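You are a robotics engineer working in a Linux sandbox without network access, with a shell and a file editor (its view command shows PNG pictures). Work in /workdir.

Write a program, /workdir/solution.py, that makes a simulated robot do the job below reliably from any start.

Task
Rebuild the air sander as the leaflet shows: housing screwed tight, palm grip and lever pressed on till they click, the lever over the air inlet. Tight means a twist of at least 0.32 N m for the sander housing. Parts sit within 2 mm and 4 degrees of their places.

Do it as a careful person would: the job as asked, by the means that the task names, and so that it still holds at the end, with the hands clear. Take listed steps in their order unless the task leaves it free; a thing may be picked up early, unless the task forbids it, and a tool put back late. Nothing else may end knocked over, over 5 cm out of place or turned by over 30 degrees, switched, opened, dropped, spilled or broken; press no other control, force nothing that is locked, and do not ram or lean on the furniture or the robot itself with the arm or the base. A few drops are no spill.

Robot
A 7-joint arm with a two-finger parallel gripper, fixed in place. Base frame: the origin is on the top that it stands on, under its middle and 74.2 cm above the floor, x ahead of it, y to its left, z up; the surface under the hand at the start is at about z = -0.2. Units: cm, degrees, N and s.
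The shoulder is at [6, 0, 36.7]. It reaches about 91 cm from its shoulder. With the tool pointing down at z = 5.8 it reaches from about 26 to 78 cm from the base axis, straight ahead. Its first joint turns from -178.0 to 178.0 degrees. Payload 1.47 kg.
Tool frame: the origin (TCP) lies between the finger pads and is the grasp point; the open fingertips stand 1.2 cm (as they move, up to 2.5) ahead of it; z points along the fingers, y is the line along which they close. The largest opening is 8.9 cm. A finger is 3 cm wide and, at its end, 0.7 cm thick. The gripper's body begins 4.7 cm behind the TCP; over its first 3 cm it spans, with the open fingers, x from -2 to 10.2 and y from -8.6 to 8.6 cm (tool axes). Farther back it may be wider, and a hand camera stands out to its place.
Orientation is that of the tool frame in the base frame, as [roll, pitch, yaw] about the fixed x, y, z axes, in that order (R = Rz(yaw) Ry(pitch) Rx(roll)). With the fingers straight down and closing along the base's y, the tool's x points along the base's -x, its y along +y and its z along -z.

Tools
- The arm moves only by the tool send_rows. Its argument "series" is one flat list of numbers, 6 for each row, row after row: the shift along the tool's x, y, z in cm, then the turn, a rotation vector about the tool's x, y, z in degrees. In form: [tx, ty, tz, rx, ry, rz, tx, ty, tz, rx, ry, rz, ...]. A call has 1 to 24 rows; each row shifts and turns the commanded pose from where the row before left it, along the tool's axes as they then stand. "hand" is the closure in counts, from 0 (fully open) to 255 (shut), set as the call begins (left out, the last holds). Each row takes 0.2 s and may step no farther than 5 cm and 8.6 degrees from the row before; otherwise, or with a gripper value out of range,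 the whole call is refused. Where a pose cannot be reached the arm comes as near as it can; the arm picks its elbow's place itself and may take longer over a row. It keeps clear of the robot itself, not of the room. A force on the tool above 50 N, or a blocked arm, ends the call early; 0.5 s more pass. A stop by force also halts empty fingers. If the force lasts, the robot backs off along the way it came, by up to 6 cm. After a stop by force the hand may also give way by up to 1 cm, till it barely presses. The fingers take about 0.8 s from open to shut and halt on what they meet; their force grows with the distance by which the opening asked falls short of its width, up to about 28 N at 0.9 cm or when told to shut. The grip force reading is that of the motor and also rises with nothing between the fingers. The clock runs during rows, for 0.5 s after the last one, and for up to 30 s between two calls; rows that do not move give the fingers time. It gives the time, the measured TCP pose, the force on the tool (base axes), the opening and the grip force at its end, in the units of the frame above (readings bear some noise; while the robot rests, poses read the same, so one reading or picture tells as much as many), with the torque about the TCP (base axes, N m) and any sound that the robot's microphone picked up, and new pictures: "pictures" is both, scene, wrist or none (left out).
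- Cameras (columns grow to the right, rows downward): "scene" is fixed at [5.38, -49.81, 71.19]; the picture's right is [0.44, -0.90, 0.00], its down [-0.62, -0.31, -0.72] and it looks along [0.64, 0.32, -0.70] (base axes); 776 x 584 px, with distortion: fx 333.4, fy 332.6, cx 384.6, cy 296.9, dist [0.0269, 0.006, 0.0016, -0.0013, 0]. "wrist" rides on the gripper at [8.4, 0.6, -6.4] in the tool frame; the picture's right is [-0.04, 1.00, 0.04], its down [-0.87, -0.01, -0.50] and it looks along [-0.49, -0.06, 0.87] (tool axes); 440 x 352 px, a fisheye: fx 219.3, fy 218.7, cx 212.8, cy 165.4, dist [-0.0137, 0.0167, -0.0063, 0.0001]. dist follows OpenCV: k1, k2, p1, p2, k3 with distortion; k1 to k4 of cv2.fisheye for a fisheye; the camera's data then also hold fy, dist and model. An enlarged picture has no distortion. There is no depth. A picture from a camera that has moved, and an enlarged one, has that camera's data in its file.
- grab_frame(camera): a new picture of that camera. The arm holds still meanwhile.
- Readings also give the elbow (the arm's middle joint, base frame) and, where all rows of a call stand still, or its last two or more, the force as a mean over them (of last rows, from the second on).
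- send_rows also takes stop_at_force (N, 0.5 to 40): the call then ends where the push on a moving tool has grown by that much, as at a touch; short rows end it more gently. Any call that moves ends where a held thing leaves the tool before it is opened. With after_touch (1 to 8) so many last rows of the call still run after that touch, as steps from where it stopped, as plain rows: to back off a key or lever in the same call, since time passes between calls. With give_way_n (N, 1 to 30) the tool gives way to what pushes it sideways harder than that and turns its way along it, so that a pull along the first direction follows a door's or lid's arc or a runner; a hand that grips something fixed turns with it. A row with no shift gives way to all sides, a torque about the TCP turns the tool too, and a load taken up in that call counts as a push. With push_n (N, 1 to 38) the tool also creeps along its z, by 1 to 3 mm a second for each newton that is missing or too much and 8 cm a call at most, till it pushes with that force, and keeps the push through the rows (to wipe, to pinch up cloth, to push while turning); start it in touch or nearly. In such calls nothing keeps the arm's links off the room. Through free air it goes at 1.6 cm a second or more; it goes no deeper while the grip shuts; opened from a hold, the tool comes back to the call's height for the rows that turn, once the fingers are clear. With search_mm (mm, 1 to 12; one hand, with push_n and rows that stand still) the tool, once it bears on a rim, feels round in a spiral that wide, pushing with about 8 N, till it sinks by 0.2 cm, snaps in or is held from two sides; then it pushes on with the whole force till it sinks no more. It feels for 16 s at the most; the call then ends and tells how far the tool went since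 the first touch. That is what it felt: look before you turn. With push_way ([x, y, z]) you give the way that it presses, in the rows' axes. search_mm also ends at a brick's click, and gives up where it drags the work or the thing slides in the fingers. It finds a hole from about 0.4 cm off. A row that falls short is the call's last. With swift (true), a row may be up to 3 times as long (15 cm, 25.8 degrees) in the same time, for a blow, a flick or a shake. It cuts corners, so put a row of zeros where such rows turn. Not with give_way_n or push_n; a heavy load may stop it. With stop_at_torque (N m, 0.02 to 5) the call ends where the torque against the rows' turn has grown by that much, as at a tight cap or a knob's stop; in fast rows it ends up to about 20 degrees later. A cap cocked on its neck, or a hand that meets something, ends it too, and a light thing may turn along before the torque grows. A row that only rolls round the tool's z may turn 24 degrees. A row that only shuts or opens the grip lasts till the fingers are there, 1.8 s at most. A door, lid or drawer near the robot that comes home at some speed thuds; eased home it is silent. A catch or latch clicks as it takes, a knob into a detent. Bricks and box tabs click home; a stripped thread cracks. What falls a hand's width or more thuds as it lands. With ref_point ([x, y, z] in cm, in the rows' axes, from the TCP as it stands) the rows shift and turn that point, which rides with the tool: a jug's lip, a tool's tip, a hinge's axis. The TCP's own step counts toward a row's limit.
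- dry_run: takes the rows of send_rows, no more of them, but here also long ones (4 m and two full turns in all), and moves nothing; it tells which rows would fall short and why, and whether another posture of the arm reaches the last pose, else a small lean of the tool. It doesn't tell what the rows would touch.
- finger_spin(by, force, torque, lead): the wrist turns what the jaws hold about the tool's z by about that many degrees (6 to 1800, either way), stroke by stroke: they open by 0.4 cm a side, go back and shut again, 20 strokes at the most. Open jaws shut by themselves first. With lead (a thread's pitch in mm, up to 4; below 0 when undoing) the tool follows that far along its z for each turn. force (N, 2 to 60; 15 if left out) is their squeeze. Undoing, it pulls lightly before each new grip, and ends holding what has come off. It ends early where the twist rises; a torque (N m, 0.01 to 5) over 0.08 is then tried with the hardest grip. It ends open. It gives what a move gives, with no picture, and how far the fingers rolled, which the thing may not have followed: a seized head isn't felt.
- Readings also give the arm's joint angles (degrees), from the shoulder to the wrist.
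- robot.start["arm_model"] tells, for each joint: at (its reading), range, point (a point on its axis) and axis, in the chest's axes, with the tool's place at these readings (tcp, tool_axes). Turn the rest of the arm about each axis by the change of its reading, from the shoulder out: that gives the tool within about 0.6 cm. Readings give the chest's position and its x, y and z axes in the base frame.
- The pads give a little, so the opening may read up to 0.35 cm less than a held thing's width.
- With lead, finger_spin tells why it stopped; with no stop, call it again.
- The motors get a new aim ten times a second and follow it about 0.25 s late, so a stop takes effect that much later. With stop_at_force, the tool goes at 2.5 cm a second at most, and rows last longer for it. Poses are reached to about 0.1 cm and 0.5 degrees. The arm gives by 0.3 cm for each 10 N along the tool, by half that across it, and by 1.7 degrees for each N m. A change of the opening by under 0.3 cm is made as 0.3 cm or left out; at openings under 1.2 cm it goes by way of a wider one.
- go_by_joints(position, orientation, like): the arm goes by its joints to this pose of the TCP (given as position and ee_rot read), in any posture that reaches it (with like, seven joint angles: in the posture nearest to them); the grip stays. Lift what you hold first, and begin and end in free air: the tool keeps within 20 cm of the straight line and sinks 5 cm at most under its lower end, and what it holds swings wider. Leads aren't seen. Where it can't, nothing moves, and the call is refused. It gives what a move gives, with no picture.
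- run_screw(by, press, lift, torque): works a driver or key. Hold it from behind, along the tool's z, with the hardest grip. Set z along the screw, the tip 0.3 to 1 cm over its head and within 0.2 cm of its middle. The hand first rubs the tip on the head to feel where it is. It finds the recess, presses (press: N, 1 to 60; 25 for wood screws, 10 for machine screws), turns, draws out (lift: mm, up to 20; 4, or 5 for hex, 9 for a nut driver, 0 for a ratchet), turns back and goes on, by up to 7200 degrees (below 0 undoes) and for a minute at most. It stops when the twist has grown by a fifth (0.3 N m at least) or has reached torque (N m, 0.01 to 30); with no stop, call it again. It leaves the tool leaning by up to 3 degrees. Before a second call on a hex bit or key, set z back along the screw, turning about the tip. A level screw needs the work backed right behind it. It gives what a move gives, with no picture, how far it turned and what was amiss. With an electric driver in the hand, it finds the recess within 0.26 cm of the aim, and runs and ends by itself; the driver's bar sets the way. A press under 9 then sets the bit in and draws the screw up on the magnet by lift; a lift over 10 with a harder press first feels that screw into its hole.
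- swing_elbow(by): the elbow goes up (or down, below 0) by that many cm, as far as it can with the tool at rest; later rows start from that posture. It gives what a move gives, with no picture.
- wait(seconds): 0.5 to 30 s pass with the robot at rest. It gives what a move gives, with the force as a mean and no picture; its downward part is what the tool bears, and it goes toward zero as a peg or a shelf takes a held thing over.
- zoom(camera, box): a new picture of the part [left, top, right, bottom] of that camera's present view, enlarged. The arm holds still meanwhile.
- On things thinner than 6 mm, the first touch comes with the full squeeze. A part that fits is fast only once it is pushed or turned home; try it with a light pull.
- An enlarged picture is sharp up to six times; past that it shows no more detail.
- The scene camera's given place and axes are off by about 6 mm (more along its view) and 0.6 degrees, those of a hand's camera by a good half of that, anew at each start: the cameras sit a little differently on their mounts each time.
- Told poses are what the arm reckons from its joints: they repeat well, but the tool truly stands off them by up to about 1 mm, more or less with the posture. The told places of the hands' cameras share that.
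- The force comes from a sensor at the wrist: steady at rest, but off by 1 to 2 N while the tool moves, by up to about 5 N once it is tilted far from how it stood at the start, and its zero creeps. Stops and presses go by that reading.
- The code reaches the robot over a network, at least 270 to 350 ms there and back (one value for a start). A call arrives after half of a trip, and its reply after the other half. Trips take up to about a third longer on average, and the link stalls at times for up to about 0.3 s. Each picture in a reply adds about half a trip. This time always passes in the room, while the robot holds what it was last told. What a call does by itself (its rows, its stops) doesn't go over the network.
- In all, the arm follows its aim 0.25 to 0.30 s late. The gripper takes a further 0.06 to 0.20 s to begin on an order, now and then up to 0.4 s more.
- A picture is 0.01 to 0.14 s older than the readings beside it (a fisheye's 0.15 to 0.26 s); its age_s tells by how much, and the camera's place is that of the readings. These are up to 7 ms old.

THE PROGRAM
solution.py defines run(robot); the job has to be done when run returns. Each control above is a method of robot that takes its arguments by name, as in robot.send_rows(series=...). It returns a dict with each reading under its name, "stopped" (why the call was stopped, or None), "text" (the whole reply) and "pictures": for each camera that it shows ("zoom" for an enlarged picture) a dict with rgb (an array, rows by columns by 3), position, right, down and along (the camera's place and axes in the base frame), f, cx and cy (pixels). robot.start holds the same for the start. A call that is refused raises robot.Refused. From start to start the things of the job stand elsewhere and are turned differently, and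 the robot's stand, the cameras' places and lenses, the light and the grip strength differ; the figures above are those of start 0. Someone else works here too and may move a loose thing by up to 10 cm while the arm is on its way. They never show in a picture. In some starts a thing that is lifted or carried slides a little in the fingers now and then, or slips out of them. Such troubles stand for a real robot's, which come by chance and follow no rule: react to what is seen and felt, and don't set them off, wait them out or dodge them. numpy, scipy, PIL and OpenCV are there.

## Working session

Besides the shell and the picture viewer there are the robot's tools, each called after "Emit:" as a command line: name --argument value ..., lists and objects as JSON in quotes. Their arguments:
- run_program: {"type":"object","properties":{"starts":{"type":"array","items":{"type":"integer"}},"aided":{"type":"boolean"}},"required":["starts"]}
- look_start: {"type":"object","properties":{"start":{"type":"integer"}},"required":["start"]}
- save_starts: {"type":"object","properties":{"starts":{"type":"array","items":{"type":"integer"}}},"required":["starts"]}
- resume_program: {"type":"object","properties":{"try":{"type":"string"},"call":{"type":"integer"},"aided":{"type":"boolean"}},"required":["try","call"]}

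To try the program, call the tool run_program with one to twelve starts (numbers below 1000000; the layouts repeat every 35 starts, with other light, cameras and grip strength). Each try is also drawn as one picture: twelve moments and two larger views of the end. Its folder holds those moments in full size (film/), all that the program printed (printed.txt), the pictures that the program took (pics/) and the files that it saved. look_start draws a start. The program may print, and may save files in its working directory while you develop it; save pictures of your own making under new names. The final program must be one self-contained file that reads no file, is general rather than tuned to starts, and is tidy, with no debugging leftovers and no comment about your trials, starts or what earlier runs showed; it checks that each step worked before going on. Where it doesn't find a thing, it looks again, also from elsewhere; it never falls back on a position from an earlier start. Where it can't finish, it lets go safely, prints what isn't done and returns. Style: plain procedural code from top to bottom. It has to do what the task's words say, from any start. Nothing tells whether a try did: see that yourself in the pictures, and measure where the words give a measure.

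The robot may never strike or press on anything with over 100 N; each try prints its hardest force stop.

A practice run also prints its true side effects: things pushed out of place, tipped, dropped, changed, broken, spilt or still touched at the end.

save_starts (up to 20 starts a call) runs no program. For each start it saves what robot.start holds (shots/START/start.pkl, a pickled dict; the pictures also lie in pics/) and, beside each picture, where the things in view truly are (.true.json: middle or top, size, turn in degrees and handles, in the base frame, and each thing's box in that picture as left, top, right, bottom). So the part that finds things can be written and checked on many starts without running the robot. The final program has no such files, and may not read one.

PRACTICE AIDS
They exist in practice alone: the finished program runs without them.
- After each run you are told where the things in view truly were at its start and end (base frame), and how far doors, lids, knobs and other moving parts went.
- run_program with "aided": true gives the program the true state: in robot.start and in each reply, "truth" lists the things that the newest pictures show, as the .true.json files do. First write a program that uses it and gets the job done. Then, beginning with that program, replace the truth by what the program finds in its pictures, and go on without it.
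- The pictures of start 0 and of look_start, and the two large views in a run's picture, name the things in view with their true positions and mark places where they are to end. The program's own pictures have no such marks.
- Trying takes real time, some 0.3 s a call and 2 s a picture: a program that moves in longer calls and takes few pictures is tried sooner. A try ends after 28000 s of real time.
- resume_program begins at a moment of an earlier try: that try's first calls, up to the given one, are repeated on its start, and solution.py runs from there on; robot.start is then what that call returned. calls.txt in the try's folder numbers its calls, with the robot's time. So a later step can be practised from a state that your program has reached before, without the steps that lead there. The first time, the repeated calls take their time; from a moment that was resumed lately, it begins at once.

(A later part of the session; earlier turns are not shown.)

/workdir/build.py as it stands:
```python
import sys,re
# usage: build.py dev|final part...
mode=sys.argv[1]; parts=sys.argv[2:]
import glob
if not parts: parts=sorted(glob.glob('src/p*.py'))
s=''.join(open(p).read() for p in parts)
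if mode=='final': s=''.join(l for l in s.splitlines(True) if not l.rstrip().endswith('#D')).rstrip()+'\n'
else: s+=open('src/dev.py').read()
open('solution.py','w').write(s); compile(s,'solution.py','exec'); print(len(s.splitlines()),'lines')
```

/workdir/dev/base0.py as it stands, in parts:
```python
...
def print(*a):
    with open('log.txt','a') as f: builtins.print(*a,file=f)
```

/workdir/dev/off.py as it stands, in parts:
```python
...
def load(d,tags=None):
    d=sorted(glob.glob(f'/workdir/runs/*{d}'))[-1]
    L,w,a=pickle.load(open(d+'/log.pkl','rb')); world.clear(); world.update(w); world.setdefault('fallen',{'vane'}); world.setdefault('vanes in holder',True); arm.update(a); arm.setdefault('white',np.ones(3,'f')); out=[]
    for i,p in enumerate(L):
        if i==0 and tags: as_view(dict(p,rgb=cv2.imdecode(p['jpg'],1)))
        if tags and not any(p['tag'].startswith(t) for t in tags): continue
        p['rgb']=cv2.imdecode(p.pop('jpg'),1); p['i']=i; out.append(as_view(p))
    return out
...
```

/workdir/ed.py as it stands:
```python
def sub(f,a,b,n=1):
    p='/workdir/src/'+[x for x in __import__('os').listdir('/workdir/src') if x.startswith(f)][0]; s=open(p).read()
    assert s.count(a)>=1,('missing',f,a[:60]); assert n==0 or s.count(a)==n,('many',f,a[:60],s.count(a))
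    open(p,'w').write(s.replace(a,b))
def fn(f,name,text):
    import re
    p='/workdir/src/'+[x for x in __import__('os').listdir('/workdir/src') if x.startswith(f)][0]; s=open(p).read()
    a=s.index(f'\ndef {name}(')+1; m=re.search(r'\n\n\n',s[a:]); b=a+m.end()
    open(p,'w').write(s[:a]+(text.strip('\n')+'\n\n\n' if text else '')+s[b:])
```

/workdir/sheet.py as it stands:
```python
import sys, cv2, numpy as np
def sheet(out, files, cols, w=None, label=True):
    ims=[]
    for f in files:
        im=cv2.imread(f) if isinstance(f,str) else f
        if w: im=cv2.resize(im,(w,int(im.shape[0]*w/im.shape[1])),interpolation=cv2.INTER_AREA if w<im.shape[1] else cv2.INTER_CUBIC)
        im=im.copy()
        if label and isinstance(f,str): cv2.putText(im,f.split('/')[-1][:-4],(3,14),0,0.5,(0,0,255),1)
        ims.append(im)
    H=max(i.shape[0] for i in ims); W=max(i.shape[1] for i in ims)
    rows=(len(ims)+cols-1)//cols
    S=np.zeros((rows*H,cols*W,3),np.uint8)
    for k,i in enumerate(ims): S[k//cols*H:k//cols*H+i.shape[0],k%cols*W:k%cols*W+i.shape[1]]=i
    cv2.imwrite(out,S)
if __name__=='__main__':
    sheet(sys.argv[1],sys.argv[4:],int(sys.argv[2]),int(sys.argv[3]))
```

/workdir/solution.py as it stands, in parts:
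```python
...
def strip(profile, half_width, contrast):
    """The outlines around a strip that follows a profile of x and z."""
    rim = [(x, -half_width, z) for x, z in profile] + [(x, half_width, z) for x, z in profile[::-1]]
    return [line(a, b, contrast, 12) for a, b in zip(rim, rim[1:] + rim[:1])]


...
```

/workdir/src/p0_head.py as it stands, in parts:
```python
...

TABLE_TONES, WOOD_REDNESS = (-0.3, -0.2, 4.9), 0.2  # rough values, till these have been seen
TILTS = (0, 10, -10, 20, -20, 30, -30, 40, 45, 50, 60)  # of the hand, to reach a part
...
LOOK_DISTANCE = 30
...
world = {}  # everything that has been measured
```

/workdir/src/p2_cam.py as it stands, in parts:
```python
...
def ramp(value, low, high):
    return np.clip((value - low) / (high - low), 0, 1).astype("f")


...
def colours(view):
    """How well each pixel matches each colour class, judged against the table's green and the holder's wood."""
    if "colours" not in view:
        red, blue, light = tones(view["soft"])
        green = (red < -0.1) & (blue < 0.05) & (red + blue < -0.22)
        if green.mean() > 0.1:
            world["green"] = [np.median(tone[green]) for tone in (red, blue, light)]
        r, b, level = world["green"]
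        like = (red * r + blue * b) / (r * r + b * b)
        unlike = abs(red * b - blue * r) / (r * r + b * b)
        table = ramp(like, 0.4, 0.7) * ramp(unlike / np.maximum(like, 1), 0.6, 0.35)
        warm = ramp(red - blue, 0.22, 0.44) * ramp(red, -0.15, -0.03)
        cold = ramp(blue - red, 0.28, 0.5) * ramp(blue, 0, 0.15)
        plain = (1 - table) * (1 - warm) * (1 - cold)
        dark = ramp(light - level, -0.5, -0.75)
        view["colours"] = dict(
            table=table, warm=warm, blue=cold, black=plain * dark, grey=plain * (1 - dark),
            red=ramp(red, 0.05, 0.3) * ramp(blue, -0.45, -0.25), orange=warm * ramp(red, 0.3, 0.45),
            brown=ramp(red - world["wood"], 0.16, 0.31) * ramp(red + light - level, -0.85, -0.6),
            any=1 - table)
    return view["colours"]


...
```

```bash
cd /workdir && grep -n "brown" /tmp/src_ctx7/p*.py; cat dev/off.py; python3 - <<'E'
import numpy as np
np.set_printoptions(suppress=True,linewidth=200,precision=2)
a=np.load('/tmp/old.npy'); b=np.load('/tmp/new.npy')
print(np.c_[a[:,[0,1,5,2,3,4,6]],b[:,[2,3,4,6]]])
E
```

```text
/tmp/src_ctx7/p0_head.py:26:    "vane": Part(0.398, 0.144, 1.786, "brown", [(-0.4, 0.4, -0.15, 0.15)]),
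/tmp/src_ctx7/p2_cam.py:104:            brown=ramp(red, 0.35, 0.5), any=1 - table)
/tmp/src_ctx7/p4_parts.py:205:    seen = np.array([sample(view, grid + middle, colours(view)["brown"]) for view in views])
import sys,glob,pickle
sys.path.insert(0,'/workdir')
from sheet import sheet
for _p in sorted(glob.glob('/workdir/src/p*.py')): exec(compile(open(_p).read(),_p,'exec'))
np.set_printoptions(suppress=True,linewidth=200,precision=3)
def log(*a):
    if VERB[0]: print(*[f'{x:.3f}' if isinstance(x,float) else x for x in a])
VERB=[1]
def load(d,tags=None):
    d=sorted(glob.glob(f'/workdir/runs/*{d}'))[-1]
    L,w,a=pickle.load(open(d+'/log.pkl','rb')); world.clear(); world.update(w); world.setdefault('fallen',{'vane'}); world.setdefault('vanes in holder',True); arm.update(a); arm.setdefault('white',np.ones(3,'f')); out=[]
    for i,p in enumerate(L):
        if i==0 and tags: as_view(dict(p,rgb=cv2.imdecode(p['jpg'],1)))
        if tags and not any(p['tag'].startswith(t) for t in tags): continue
        p['rgb']=cv2.imdecode(p.pop('jpg'),1); p['i']=i; out.append(as_view(p))
    return out
def bgr(v): return v['rgb'][:,:,::-1].copy()
def lab(im,t):
    im=np.ascontiguousarray(im); cv2.putText(im,str(t),(3,18),0,0.6,(255,255,255),3); cv2.putText(im,str(t),(3,18),0,0.6,(0,0,200),1); return im
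def draw(v,pts,k=1,im=None,ok=None):
    if im is None: im=cv2.resize(bgr(v),None,fx=k,fy=k,interpolation=cv2.INTER_CUBIC)
    for i,u in enumerate((pixels(v,pts)+.5)*k-.5):
        cv2.circle(im,(int(round(u[0])),int(round(u[1]))),1,(255,0,255) if ok is None or ok[i] else (255,255,0),-1)
    return im
TN={'lower plate':'lower end plate','upper plate':'upper end plate','rotor':'slotted rotor','cylinder':'motor cylinder','vane':'rotor vane','holder':'vane holder','housing':'sander housing','lever':'throttle lever'}
def drawfit(v,n,P,k=1):
    o=outline(n,carried(inv(P),eye(v)[:3,3])); C=sized(inv(eye(v))@P); at,nr,w=find_edges(v,o,C,2)
    g=((pixels(v,carried(C,o[:,:3]))-at)*nr).sum(1)
    return draw(v,carried(C,o[:,:3]),k,ok=(w>.2)&(abs(g)<1.5))
def _fit(*a): pass
def _rough(*a): pass
def _err(*a): return ''
def loadw(d):
    L=load(d); W=[v for v in L if v.get('model')=='fisheye' and v['tag'].startswith('finding')]
    arm['lens']=W[0]; map_room(W[-7:]); return L
[[300.    59.    90.     0.97   1.21   2.94   1.37   1.04   1.16   2.19   1.3 ]
 [311.    55.    90.     1.17   1.28   0.02   0.14   1.14   1.18   0.02   0.14]
 [311.    73.    90.     1.21   1.17   0.02   0.14   1.17   1.17   0.02   0.14]
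 [311.    79.     0.     0.95   0.87   0.59   0.89   0.69   0.8    0.59   0.89]
 [298.    87.    -1.     0.16    nan    nan   1.38   0.14    nan    nan   0.89]
 [298.    89.    90.     1.14   1.12   1.11   0.4    0.86   1.15   1.11   0.4 ]
 [298.    96.    90.     1.23   0.25   1.33   0.14   1.22   0.23   1.33   0.14]
 [298.   103.    90.     1.23   1.04   1.33   0.14   1.23   1.04   1.33   0.14]
 [298.   115.     0.     1.09   0.15   0.52   0.89   1.03   0.14   0.52   0.89]
 [320.    73.    90.     0.69   0.31   2.17   1.36   1.18   0.48   0.46   1.19]
 [320.    75.    -1.     0.58    nan    nan   1.09   1.05    nan    nan   1.05]
 [320.    84.    -1.     0.31    nan    nan   0.89   0.28    nan    nan   1.31]
 [320.    87.    -1.     0.6     nan    nan   1.69   0.6     nan    nan   1.69]
 [320.    91.    -1.     0.31    nan    nan   1.2    0.28    nan    nan   1.35]
 [320.   131.    -1.     0.41    nan    nan   1.73   0.41    nan    nan   1.99]
 [320.   143.    -1.     0.49    nan    nan   1.28   1.05    nan    nan   1.17]
 [320.   148.    -1.     0.42    nan    nan   0.98   0.27    nan    nan   0.27]
 [320.   154.    -1.     0.29    nan    nan   0.89   0.27    nan    nan   0.89]
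 [320.   176.    -1.     0.43    nan    nan   3.7    0.44    nan    nan   3.71]
 [320.   179.    -1.     0.43    nan    nan   3.58   0.44    nan    nan   3.62]
 [320.   182.    -1.     0.4     nan    nan   2.73   0.41    nan    nan   2.57]
 [320.   189.    -1.     0.28    nan    nan   0.89   0.04    nan    nan   0.89]
 [322.    64.    -1.     0.54    nan    nan   6.73   0.41    nan    nan   5.99]
 [322.    68.    -1.     0.32    nan    nan   1.53   0.47    nan    nan   1.54]
 [322.    70.    -1.     0.84    nan    nan   1.6    0.62    nan    nan   1.52]
 [322.    78.    90.     1.18   0.51   0.35   0.14   1.18   0.51   0.35   0.14]
 [322.    84.    -1.     0.91    nan    nan   0.89   0.88    nan    nan   0.89]
 [322.    93.    90.     1.15  36.54  -2.65   0.14   1.15  36.54  -2.65   0.14]
 [322.    99.    90.     1.18   0.42   0.35   0.14   1.15   0.4    0.35   0.14]
 [322.   105.   180.     0.92   1.35   0.01   0.89   0.85   1.37   0.01   0.89]
 [322.   137.    90.     0.95   1.31  -0.05   0.4    0.91   1.34  -0.05   0.4 ]
 [322.   144.   180.     0.96   1.22   0.01   0.89   0.91   1.22   0.01   0.89]
 [324.    88.    90.     1.16   0.94   0.66   0.14   1.14   0.94   0.66   0.14]
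 [324.    94.    90.     1.18   1.14   0.66   0.14   1.15   1.13   0.66   0.14]
 [324.   100.     0.     0.91   1.31   0.27   0.89   0.74   1.37   0.27   0.89]
 [326.    64.    90.     1.13   0.39   0.38   0.14   1.02   0.28   0.38   0.14]
 [326.    70.    90.     1.15   0.13   0.38   0.14   1.11   0.11   0.38   0.14]
 [329.    82.     0.     1.08   1.8   -0.17   0.89   0.86   1.92  -0.17   0.89]
 [331.    69.    -1.     0.      nan    nan   0.14   0.      nan    nan   0.14]
 [331.    71.     0.     0.83   0.61   0.51   0.89   0.46   0.61   0.51   0.89]
 [331.    84.    -1.     0.52    nan    nan   6.46   0.4     nan    nan   6.4 ]
 [331.    94.    90.     0.94   0.51   1.33   0.4    0.81   0.61   1.33   0.4 ]
 [331.   100.    90.     1.19   0.56   2.08   1.23   1.2    0.51   2.33   1.26]
 [331.   105.    90.     1.2    0.25   1.94   1.22   1.21   0.35   2.05   1.23]
 [331.   111.    90.     1.15   0.67   0.67   0.14   1.14   0.63   0.67   0.14]
 [331.   121.    90.     1.16   0.36   0.67   0.14   1.16   0.36   0.67   0.14]
 [331.   131.    90.     1.16   0.48   0.67   0.14   1.13   0.5    0.67   0.14]
 [331.   137.    90.     0.97   0.89   1.33   0.4    0.67   1.     6.56   0.9 ]
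 [331.   142.   180.     0.87   0.15   0.51   0.89   0.55   0.16   0.51   0.89]
 [331.   162.    -1.     0.58    nan    nan   1.56   0.58    nan    nan   1.54]
 [331.   165.    90.     0.94   0.38   1.33   0.4    0.94   0.39   1.33   0.4 ]
 [336.   105.    90.     1.2    0.62   0.71   0.14   1.16   0.64   0.71   0.14]
 [336.   112.    90.     1.21   0.23   0.71   0.14   1.13   0.22   0.71   0.14]
 [336.   119.    90.     1.19   0.22   0.71   0.14   1.16   0.2    0.71   0.14]
 [336.   125.    -1.     0.97    nan    nan   0.14   0.96    nan    nan   0.14]
 [336.   132.    90.     1.21   0.44   0.71   0.14   1.17   0.47   0.71   0.14]
 [336.   138.     0.     0.82   0.6   -0.15   0.89   0.62   0.51  -0.15   0.89]
 [338.    55.    90.     0.82   4.1   -0.79   1.05   0.95   1.    -1.11   1.02]
 [338.    62.    90.     0.98   0.98   0.92   0.14   0.94   0.95   0.92   0.14]
 [338.    85.    -1.     0.48    nan    nan   6.38   0.45    nan    nan   6.38]
 [338.    97.    -1.     0.27    nan    nan   1.3    0.27    nan    nan   1.3 ]
 [338.   108.    90.     1.08   0.86   0.51   0.4    0.69   0.84   0.51   0.4 ]
 [338.   121.    90.     1.17   0.64   0.92   0.14   1.16   0.65   0.92   0.14]
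 [338.   140.    90.     1.16   1.04   0.92   0.14   1.14   1.06   0.92   0.14]
 [338.   158.    90.     1.16   0.81   0.92   0.14   1.14   0.82   0.92   0.14]
 [338.   170.    90.     1.16   0.96   0.92   0.14   1.12   0.98   0.92   0.14]
 [338.   176.    90.     1.16   1.51   0.92   0.14   1.11   1.52   0.92   0.14]
 [338.   194.    -1.     0.5     nan    nan   6.29   0.27    nan    nan   6.46]
 [338.   209.    90.     1.16   0.44   0.92   0.14   1.13   0.49   0.92   0.14]]
```

```bash
cd /workdir && python3 - <<'E'
from ed import *
sub('p2','''        dark = ramp(light - level, -0.5, -0.75)
        view["colours"] = dict(
            table=table, warm=warm, blue=cold, black=plain * dark, grey=plain * (1 - dark),
            red=ramp(red, 0.05, 0.3) * ramp(blue, -0.45, -0.25), orange=warm * ramp(red, 0.3, 0.45),
            brown=ramp(red - world["wood"], 0.16, 0.31) * ramp(red + light - level, -0.85, -0.6),
            any=1 - table)
''','''        dark = ramp(light - level, -0.5, -0.75)
        amid_wood = ramp(ndimage.uniform_filter(warm, round(2.4 * view["f"] / LOOK_DISTANCE)), 0.4, 0.6)
        pocket = amid_wood * ramp(red + light - level, -0.6, -0.85)
        view["colours"] = dict(
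            table=table, warm=warm, blue=cold, black=plain * dark, grey=plain * (1 - dark),
            red=ramp(red, 0.05, 0.3) * ramp(blue, -0.45, -0.25), orange=warm * ramp(red, 0.3, 0.45),
            brown=ramp(red - world["wood"], 0.16, 0.31) * (1 - pocket), any=1 - table)
''')
E
time python3 dev/t61.py /tmp/new.npy; python3 - <<'E'
import numpy as np
np.set_printoptions(suppress=True,linewidth=200,precision=2)
a=np.load('/tmp/old.npy'); b=np.load('/tmp/new.npy')
m=abs(a[:,2]-b[:,2])>0.06
print(np.c_[a[:,[0,1,5,2,3,4,6]],b[:,[2,3,4,6]]][m])
E
```

```text
[[300.    59.    90.     0.97   1.21   2.94   1.37   1.04   1.16   2.19   1.3 ]
 [311.    79.     0.     0.95   0.87   0.59   0.89   0.86   0.91   0.59   0.89]
 [320.    73.    90.     0.69   0.31   2.17   1.36   1.18   0.48   0.46   1.19]
 [320.    75.    -1.     0.58    nan    nan   1.09   1.05    nan    nan   1.05]
 [320.   143.    -1.     0.49    nan    nan   1.28   1.05    nan    nan   1.17]
 [320.   148.    -1.     0.42    nan    nan   0.98   0.27    nan    nan   0.27]
 [320.   189.    -1.     0.28    nan    nan   0.89   0.04    nan    nan   0.89]
 [322.    68.    -1.     0.32    nan    nan   1.53   0.47    nan    nan   1.54]
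 [322.    70.    -1.     0.84    nan    nan   1.6    0.62    nan    nan   1.52]
 [324.   100.     0.     0.91   1.31   0.27   0.89   0.73   1.34   0.27   0.89]
 [329.    82.     0.     1.08   1.8   -0.17   0.89   0.95   1.95  -0.17   0.89]
 [331.    71.     0.     0.83   0.61   0.51   0.89   0.92   0.59   0.51   0.89]
 [331.    94.    90.     0.94   0.51   1.33   0.4    1.     0.52   1.33   0.4 ]
 [331.   142.   180.     0.87   0.15   0.51   0.89   0.94   0.22   0.51   0.89]
 [331.   165.    90.     0.94   0.38   1.33   0.4    1.01   0.38   1.33   0.4 ]
 [336.   138.     0.     0.82   0.6   -0.15   0.89   0.7    0.54  -0.15   0.89]
 [338.    55.    90.     0.82   4.1   -0.79   1.05   0.95   1.    -1.11   1.02]]
real	4m17.633s
user	6m6.761s
sys	0m0.996s
```

```bash
cd /workdir && python3 - <<'E'
from ed import *
sub('p2','''        pocket = amid_wood * ramp(red + light - level, -0.6, -0.85)
''','''        pocket = amid_wood * ramp(red + light - level, -0.6, -0.85)
        wood = np.minimum(world["wood"], WOOD_REDNESS + 0.3 * amid_wood)
''')
sub('p2','ramp(red - world["wood"], 0.16, 0.31)','ramp(red - wood, 0.16, 0.31)')
sub('p0','(-0.3, -0.2, 4.9), 0.2 ','(-0.3, -0.2, 4.9), 0.18 ')
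E
time python3 dev/t61.py /tmp/new.npy; python3 - <<'E'
import numpy as np
np.set_printoptions(suppress=True,linewidth=200,precision=2)
a=np.load('/tmp/old.npy'); b=np.load('/tmp/new.npy')
m=abs(a[:,2]-b[:,2])>0.06
print(np.c_[a[:,[0,1,5,2,3,4,6]],b[:,[2,3,4,6]]][m])
E
python3 build.py dev
```

```text
[[300.    59.    90.     0.97   1.21   2.94   1.37   1.04   1.16   2.19   1.3 ]
 [320.    73.    90.     0.69   0.31   2.17   1.36   1.18   0.48   0.46   1.19]
 [320.    75.    -1.     0.58    nan    nan   1.09   1.05    nan    nan   1.05]
 [320.   143.    -1.     0.49    nan    nan   1.28   1.05    nan    nan   1.17]
 [320.   148.    -1.     0.42    nan    nan   0.98   0.27    nan    nan   0.27]
 [320.   189.    -1.     0.28    nan    nan   0.89   0.04    nan    nan   0.89]
 [322.    68.    -1.     0.32    nan    nan   1.53   0.47    nan    nan   1.54]
 [322.    70.    -1.     0.84    nan    nan   1.6    0.62    nan    nan   1.52]
 [331.    71.     0.     0.83   0.61   0.51   0.89   0.92   0.59   0.51   0.89]
 [331.    94.    90.     0.94   0.51   1.33   0.4    1.     0.52   1.33   0.4 ]
 [331.   142.   180.     0.87   0.15   0.51   0.89   0.94   0.22   0.51   0.89]
 [331.   165.    90.     0.94   0.38   1.33   0.4    1.01   0.38   1.33   0.4 ]
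 [338.    55.    90.     0.82   4.1   -0.79   1.05   0.95   1.    -1.11   1.02]]
1886 lines
real	4m34.967s
user	6m31.833s
sys	0m0.849s
```

```bash
cd /workdir && cp -r src /tmp/src_ctx8 && python3 build.py final && cp solution.py /tmp/final.py && python3 build.py dev && python3 - <<'E'
import ast,re,collections
s=open('/tmp/final.py').read(); t=ast.parse(s)
names=collections.Counter(re.findall(r'\b\w+\b',s))
for n in t.body:
    if isinstance(n,ast.FunctionDef):
        if names[n.name]<2: print('unused fn',n.name)
        loads={x.id for x in ast.walk(n) if isinstance(x,ast.Name) and isinstance(x.ctx,ast.Load)}
        st={x.id for x in ast.walk(n) if isinstance(x,ast.Name) and isinstance(x.ctx,ast.Store)}|{a.arg for a in n.args.args}
        if st-loads-{'_'}: print(n.name,'unused',st-loads-{'_'})
    elif isinstance(n,ast.Assign):
        for x in ast.walk(n.targets[0]):
            if isinstance(x,ast.Name) and names[x.id]<2: print('unused',x.id)
L=s.splitlines()
print(len(L),collections.Counter(len(l)//5*5 for l in L if len(l)>99))
for i,l in enumerate(L):
    if len(l)>110: print(i,len(l),l.strip()[:80])
print([l for l in L if re.search(r'\blog\(|_err|_fit\(|_rough|tag|truth',l)])
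for k in sorted(set(re.findall(r'(?:arm|world)\["[^"]+"\]',s))): print(k,s.count(k),end='; ')
E
```

```text
1795 lines
1886 lines
unused fn run
1795 Counter({100: 36, 105: 30, 110: 9, 115: 1})
455 112 """How well each pixel matches each colour class, judged against the table's gre
1265 115 gaps = np.minimum(room_at(tools, opening), clearance(postures(above(tools, HOVER
1346 111 grasps.append(grasp_at(point - carried(ahead, [back, 0, 0.5]), heading + 180 * (
1640 111 poses.append(shift(*carried(sized(holder), [along, 0, 0.29])) @ spin("z", headin
['    red, green, blue = np.moveaxis(np.log(rgb + 10.0), -1, 0)']
arm["aim"] 20; arm["camera"] 8; arm["chest"] 2; arm["force"] 7; arm["heard"] 4; arm["joints"] 5; arm["lens"] 3; arm["load"] 9; arm["misses"] 6; arm["model"] 3; arm["pose"] 36; arm["robot"] 6; arm["shoulder"] 5; arm["steady"] 3; arm["twist"] 4; arm["white"] 3; arm["width"] 12; world["bare"] 2; world["blocks"] 16; world["fallen"] 13; world["floor"] 4; world["foot"] 22; world["green"] 2; world["inlet"] 3; world["loose"] 4; world["mount"] 4; world["parts"] 7; world["room"] 2; world["scale"] 15; world["steep view"] 3; world["table"] 13; world["wood"] 2; 
```

Emit:
run_program --starts '[340,341,342,343,344,345,346,347,348,349,350,351]' --aided true

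```text
start 340: the program ran to its end; ended at 1329 s after 739 calls; force stops 0; side effects: none; picture: runs/044_start340/film.png
truly, at the start (base frame, cm): large bearing middle [38.4, -13.1, -0.3], turned 62.0 degrees; lower end plate middle [61.6, -14.5, 0.0], turned -109.0 degrees; slotted rotor middle [32.5, 4.2, 0.2], turned 118.0 degrees; motor cylinder middle [24.2, 9.0, 0.2], turned -136.0 degrees; upper end plate middle [55.7, 13.4, -0.1], turned 170.0 degrees; small bearing middle [51.2, 11.0, -0.3], turned -85.0 degrees; sander housing middle [82.1, 12.9, 1.3], turned -34.0 degrees; palm grip middle [53.0, -8.3, -0.1], turned -78.0 degrees; throttle lever middle [71.2, 0.3, -0.3], turned 37.0 degrees
truly, at the end (base frame, cm): sander housing middle [57.9, 3.7, 6.5], turned -29.0 degrees; palm grip middle [56.5, 4.5, 9.1], turned -72.0 degrees; throttle lever middle [57.8, 3.7, 10.3], turned -29.0 degrees; vane holder middle [38.0, 17.9, -0.2], turned 24.0 degrees
The sander is rebuilt.

start 341: the program ran to its end; ended at 1269 s after 723 calls; force stops 1, the hardest at 56 N; side effects: none; picture: runs/044_start341/film.png
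truly, at the start (base frame, cm): large bearing middle [60.4, -16.2, -0.2], turned -129.0 degrees; lower end plate middle [63.2, -4.2, 0.1], turned -157.0 degrees; slotted rotor middle [70.5, -26.2, 0.3], turned -18.0 degrees; motor cylinder middle [48.0, 3.3, 0.3], turned 8.0 degrees; upper end plate middle [55.1, -22.9, 0.0], turned 132.0 degrees; small bearing middle [36.1, -3.6, -0.2], turned 144.0 degrees; sander housing middle [20.7, 1.4, 1.5], turned -56.0 degrees; palm grip middle [66.3, 20.8, 0.0], turned 85.0 degrees; throttle lever middle [30.6, -16.1, -0.1], turned 172.0 degrees; leaflet middle [42.7, -41.8, 11.9], turned -172.0 degrees
truly, at the end (base frame, cm): sander housing middle [49.0, -8.9, 6.8], turned 130.0 degrees; palm grip middle [50.1, -10.2, 9.4], turned 52.0 degrees; throttle lever middle [49.1, -9.0, 10.6], turned 130.0 degrees; leaflet middle [42.7, -41.8, 11.9], turned -172.0 degrees; vane holder middle [70.4, -11.7, -0.1], turned -180.0 degrees
The sander is rebuilt.

start 342: the program ran to its end; ended at 1281 s after 763 calls; force stops 0; side effects: none; picture: runs/044_start342/film.png
truly, at the start (base frame, cm): large bearing middle [26.4, 43.6, 0.2], turned 45.0 degrees; lower end plate middle [47.3, 20.6, 0.5], turned -90.0 degrees; slotted rotor middle [24.5, 19.4, 0.7], turned -168.0 degrees; motor cylinder middle [18.4, 44.5, 0.7], turned -68.0 degrees; rotor vane middle [44.3, 56.0, 1.1], turned 159.0 degrees; upper end plate middle [37.5, 7.6, 0.4], turned 32.0 degrees; small bearing middle [34.0, 43.2, 0.2], turned -54.0 degrees; sander housing middle [39.5, 34.8, 1.9], turned -177.0 degrees; palm grip middle [49.1, 48.5, 0.4], turned 13.0 degrees; throttle lever middle [21.5, 8.6, 0.3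], turned -101.0 degrees; leaflet middle [67.5, 26.0, 13.2], turned -95.0 degrees
truly, at the end (base frame, cm): sander housing middle [30.5, 29.2, 7.1], turned -12.0 degrees; palm grip middle [28.9, 29.6, 9.7], turned 58.0 degrees; throttle lever middle [30.4, 29.3, 10.9], turned -12.0 degrees
The sander is rebuilt.

start 343: the program ran to its end; ended at 1740 s after 995 calls; force stops 1, the hardest at 50 N; side effects: none; picture: runs/044_start343/film.png
truly, at the start (base frame, cm): large bearing middle [39.0, 42.0, -0.2], turned -29.0 degrees; lower end plate middle [25.1, 13.1, 0.1], turned 144.0 degrees; slotted rotor middle [57.7, 13.5, 0.3], turned -140.0 degrees; motor cylinder middle [27.2, 39.9, 0.3], turned 126.0 degrees; rotor vane middle [8.3, 32.9, 0.7], turned -85.0 degrees; upper end plate middle [32.4, 6.3, 0.0], turned 14.0 degrees; small bearing middle [51.8, 22.4, -0.2], turned -35.0 degrees; sander housing middle [59.2, 41.0, 1.5], turned 73.0 degrees; palm grip middle [76.9, 12.8, 0.0], turned 58.0 degrees; throttle lever middle [68.4, 28.4, -0.2], turned -26.0 degrees; leaflet middle [39.0, 63.8, 13.2], turned 2.0 degrees; vane holder middle [14.2, 33.4, -0.1], turned 5.0 degrees
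truly, at the end (base frame, cm): lower end plate middle [40.1, 25.5, 4.4], turned 150.0 degrees; slotted rotor middle [40.1, 25.4, 5.8], turned -139.0 degrees; motor cylinder middle [40.1, 25.5, 5.8], turned 48.0 degrees; upper end plate middle [40.1, 25.5, 7.2], turned 37.0 degrees; small bearing middle [40.1, 25.5, 7.8], turned -22.0 degrees; sander housing middle [52.9, 39.3, 2.2], turned 94.0 degrees; palm grip middle [76.9, 12.8, 0.0], turned 58.0 degrees; throttle lever middle [68.4, 28.4, -0.2], turned -26.0 degrees; vane holder middle [14.2, 33.4, -0.1], turned 5.0 degrees
Not done: housing, palm grip, lever

start 344: the program ran to its end; ended at 1452 s after 825 calls; force stops 0; side effects: none; picture: runs/044_start344/film.png
truly, at the start (base frame, cm): large bearing middle [64.9, 40.7, -0.2], turned 109.0 degrees; lower end plate middle [59.3, 36.5, 0.1], turned 168.0 degrees; slotted rotor middle [56.6, 23.3, 0.3], turned -55.0 degrees; motor cylinder middle [11.7, 26.1, 0.3], turned -78.0 degrees; rotor vane middle [23.8, 28.0, 0.7], turned -39.0 degrees; rotor vane middle [25.6, 30.3, 0.7], turned 146.0 degrees; rotor vane middle [27.5, 32.6, 0.7], turned 147.0 degrees; rotor vane middle [29.4, 34.9, 0.7], turned -39.0 degrees; upper end plate middle [48.8, 11.1, 0.0], turned 44.0 degrees; small bearing middle [50.7, 31.9, -0.2], turned -47.0 degrees; sander housing middle [29.9, 49.8, 1.5], turned 5.0 degrees; palm grip middle [39.3, 41.0, 0.0], turned -126.0 degrees; throttle lever middle [64.4, 47.9, -0.1], turned 36.0 degrees
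truly, at the end (base frame, cm): sander housing middle [40.3, 34.1, 7.0], turned 105.0 degrees; palm grip middle [40.7, 32.5, 9.7], turned -175.0 degrees; throttle lever middle [40.3, 34.0, 10.9], turned 105.0 degrees; vane holder middle [27.5, 32.6, -0.1], turned 51.0 degrees
The sander is rebuilt.

start 345: the program ran to its end; ended at 1194 s after 704 calls; force stops 0; side effects: none; picture: runs/044_start345/film.png
truly, at the start (base frame, cm): large bearing middle [24.0, -25.9, 0.4], turned 2.0 degrees; lower end plate middle [29.2, -65.7, 0.7], turned 72.0 degrees; slotted rotor middle [18.6, -45.5, 0.9], turned -71.0 degrees; motor cylinder middle [31.5, -17.3, 0.9], turned 43.0 degrees; rotor vane middle [50.6, -54.7, 1.2], turned 73.0 degrees; rotor vane middle [47.9, -53.8, 1.2], turned -107.0 degrees; rotor vane middle [45.2, -53.0, 1.2], turned 73.0 degrees; rotor vane middle [42.5, -52.2, 1.2], turned -109.0 degrees; rotor vane middle [39.8, -51.4, 1.2], turned -101.0 degrees; upper end plate middle [56.9, -35.1, 0.6], turned -115.0 degrees; small bearing middle [12.9, -44.0, 0.4], turned 26.0 degrees; sander housing middle [1.4, -34.3, 2.0], turned 152.0 degrees; palm grip middle [47.0, -28.4, 0.6], turned 162.0 degrees; throttle lever middle [-7.1, -28.9, 0.5], turned 152.0 degrees; vane holder middle [45.2, -53.0, 0.5], turned 163.0 degrees
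truly, at the end (base frame, cm): sander housing middle [23.2, -39.6, 7.2], turned -84.0 degrees; palm grip middle [23.0, -37.9, 9.8], turned 124.0 degrees; throttle lever middle [23.2, -39.4, 10.9], turned -84.0 degrees
The sander is rebuilt.

start 346: the program ran to its end; ended at 1457 s after 841 calls; force stops 1, the hardest at 50 N; side effects: none; picture: runs/044_start346/film.png
truly, at the start (base frame, cm): large bearing middle [43.2, -18.1, 0.1], turned 3.0 degrees; lower end plate middle [66.7, 35.3, 0.5], turned -88.0 degrees; slotted rotor middle [28.8, 13.5, 0.6], turned -142.0 degrees; motor cylinder middle [65.3, -1.3, 0.7], turned 31.0 degrees; upper end plate middle [45.4, 6.8, 0.3], turned 47.0 degrees; small bearing middle [87.1, 7.3, 0.1], turned 114.0 degrees; sander housing middle [21.2, 3.9, 1.8], turned 179.0 degrees; palm grip middle [54.8, 28.5, 0.3], turned -153.0 degrees; throttle lever middle [51.7, -6.3, 0.2], turned -109.0 degrees
truly, at the end (base frame, cm): sander housing middle [57.0, 13.9, 7.0], turned 42.0 degrees; palm grip middle [55.8, 12.7, 9.6], turned -168.0 degrees; throttle lever middle [56.9, 13.8, 10.7], turned 42.0 degrees
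The sander is rebuilt.

start 347: the program ran to its end; ended at 1483 s after 832 calls; force stops 0; side effects: none; picture: runs/044_start347/film.png
truly, at the start (base frame, cm): large bearing middle [52.0, 17.3, 0.3], turned -34.0 degrees; lower end plate middle [38.2, 9.0, 0.6], turned -82.0 degrees; slotted rotor middle [30.9, 4.0, 0.8], turned 31.0 degrees; motor cylinder middle [32.8, 20.1, 0.8], turned -59.0 degrees; rotor vane middle [18.8, 8.9, 1.2], turned 164.0 degrees; rotor vane middle [19.4, 11.8, 1.2], turned -11.0 degrees; rotor vane middle [20.0, 14.8, 1.2], turned -11.0 degrees; upper end plate middle [47.0, 36.9, 0.5], turned -33.0 degrees; small bearing middle [59.8, 22.8, 0.3], turned 118.0 degrees; sander housing middle [28.7, 35.4, 2.0], turned -124.0 degrees; palm grip middle [41.0, 54.7, 0.5], turned 91.0 degrees; throttle lever middle [44.7, 47.1, 0.4], turned 45.0 degrees; vane holder middle [20.0, 14.8, 0.4], turned 79.0 degrees
truly, at the end (base frame, cm): sander housing middle [40.6, 27.3, 7.5], turned -98.0 degrees; palm grip middle [40.9, 29.0, 10.3], turned 73.0 degrees; throttle lever middle [40.6, 27.5, 11.5], turned -99.0 degrees; vane holder middle [21.8, 15.9, 0.4], turned 80.0 degrees; leaflet middle [6.6, 43.9, 12.4], turned 34.0 degrees
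The sander is rebuilt.

start 348: the program ran to its end; ended at 1489 s after 871 calls; force stops 0; side effects: none; picture: runs/044_start348/film.png
truly, at the start (base frame, cm): large bearing middle [15.4, 43.5, 0.3], turned -40.0 degrees; lower end plate middle [54.1, 17.9, 0.7], turned 158.0 degrees; slotted rotor middle [31.7, 1.9, 0.8], turned 7.0 degrees; motor cylinder middle [49.7, 58.2, 0.9], turned -83.0 degrees; rotor vane middle [11.9, 27.0, 1.2], turned -71.0 degrees; rotor vane middle [14.7, 28.0, 1.2], turned -73.0 degrees; rotor vane middle [17.5, 28.9, 1.2], turned -71.0 degrees; upper end plate middle [32.3, 57.3, 0.5], turned 89.0 degrees; small bearing middle [39.1, 27.9, 0.3], turned -129.0 degrees; sander housing middle [64.0, 46.8, 2.0], turned -85.0 degrees; palm grip middle [28.0, 18.4, 0.5], turned -55.0 degrees; throttle lever middle [58.4, 54.0, 0.4], turned 49.0 degrees; vane holder middle [17.5, 28.9, 0.4], turned 19.0 degrees
truly, at the end (base frame, cm): sander housing middle [39.9, 35.7, 7.5], turned -43.0 degrees; palm grip middle [38.7, 36.9, 10.2], turned -56.0 degrees; throttle lever middle [39.8, 35.8, 11.4], turned -42.0 degrees; vane holder middle [17.5, 28.9, 0.4], turned 19.0 degrees
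The sander is rebuilt.

start 349: the program ran to its end; ended at 1443 s after 837 calls; force stops 0; side effects: none; picture: runs/044_start349/film.png
truly, at the start (base frame, cm): large bearing middle [32.5, -45.9, 0.3], turned -95.0 degrees; lower end plate middle [47.7, -50.4, 0.6], turned 24.0 degrees; slotted rotor middle [56.7, -23.7, 0.8], turned -167.0 degrees; motor cylinder middle [3.3, -30.3, 0.8], turned 165.0 degrees; rotor vane middle [63.9, -43.2, 1.2], turned 74.0 degrees; rotor vane middle [61.2, -42.2, 1.2], turned 70.0 degrees; rotor vane middle [58.5, -41.2, 1.2], turned 70.0 degrees; rotor vane middle [55.8, -40.3, 1.2], turned 70.0 degrees; rotor vane middle [53.1, -39.3, 1.2], turned -105.0 degrees; upper end plate middle [37.9, -25.4, 0.5], turned -52.0 degrees; small bearing middle [48.5, -22.4, 0.3], turned -23.0 degrees; sander housing middle [26.6, -34.0, 1.9], turned -81.0 degrees; palm grip middle [61.0, -16.5, 0.5], turned -162.0 degrees; throttle lever middle [30.3, -19.9, 0.3], turned 179.0 degrees
truly, at the end (base frame, cm): sander housing middle [41.5, -36.2, 7.2], turned -76.0 degrees; palm grip middle [41.1, -34.6, 9.9], turned 172.0 degrees; throttle lever middle [41.4, -36.1, 11.1], turned -76.0 degrees; vane holder middle [58.6, -41.3, 0.4], turned 161.0 degrees
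The sander is rebuilt.

start 350: the program ran to its end; ended at 2679 s after 1414 calls; force stops 1, the hardest at 50 N; side effects: none; picture: runs/044_start350/film.png
truly, at the start (base frame, cm): large bearing middle [41.4, -14.1, 0.2], turned 55.0 degrees; lower end plate middle [57.4, -1.3, 0.5], turned 33.0 degrees; slotted rotor middle [58.3, -21.7, 0.7], turned -159.0 degrees; motor cylinder middle [23.9, 4.6, 0.7], turned 123.0 degrees; rotor vane middle [26.9, -7.9, 1.1], turned 93.0 degrees; rotor vane middle [29.7, -8.1, 1.1], turned -94.0 degrees; upper end plate middle [50.8, -3.8, 0.4], turned 165.0 degrees; small bearing middle [55.0, -26.3, 0.2], turned 3.0 degrees; sander housing middle [78.3, 1.1, 1.8], turned -5.0 degrees; palm grip middle [43.9, -37.5, 0.4], turned -58.0 degrees; throttle lever middle [69.5, -21.7, 0.3], turned 37.0 degrees; leaflet middle [69.7, 19.1, 12.4], turned -6.0 degrees; vane holder middle [32.6, -8.3, 0.3], turned -4.0 degrees; tool oil bottle middle [12.2, 32.9, 10.6], turned -6.0 degrees
truly, at the end (base frame, cm): sander housing middle [54.2, -14.3, 7.0], turned -156.0 degrees; palm grip middle [55.8, -13.6, 9.7], turned -36.0 degrees; throttle lever middle [54.4, -14.2, 10.8], turned -157.0 degrees; vane holder middle [32.6, -8.2, 0.3], turned -4.0 degrees
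The sander is rebuilt.

start 351: the program ran to its end; ended at 1613 s after 940 calls; force stops 0; side effects: none; picture: runs/044_start351/film.png
truly, at the start (base frame, cm): large bearing middle [36.2, -9.6, -0.4], turned -148.0 degrees; lower end plate middle [67.7, -24.7, 0.0], turned -16.0 degrees; slotted rotor middle [29.7, -13.2, 0.1], turned -84.0 degrees; motor cylinder middle [26.5, -38.0, 0.2], turned -26.0 degrees; upper end plate middle [64.1, -13.9, -0.2], turned -134.0 degrees; small bearing middle [44.0, -11.7, -0.4], turned 107.0 degrees; sander housing middle [50.7, -39.9, 1.3], turned -42.0 degrees; palm grip middle [75.4, -12.6, -0.2], turned -112.0 degrees; throttle lever middle [29.9, -21.8, -0.3], turned -180.0 degrees
truly, at the end (base frame, cm): sander housing middle [50.6, -23.2, 6.8], turned 139.0 degrees; palm grip middle [51.9, -24.3, 9.6], turned -122.0 degrees; throttle lever middle [50.7, -23.3, 10.8], turned 139.0 degrees
The sander is rebuilt.
```

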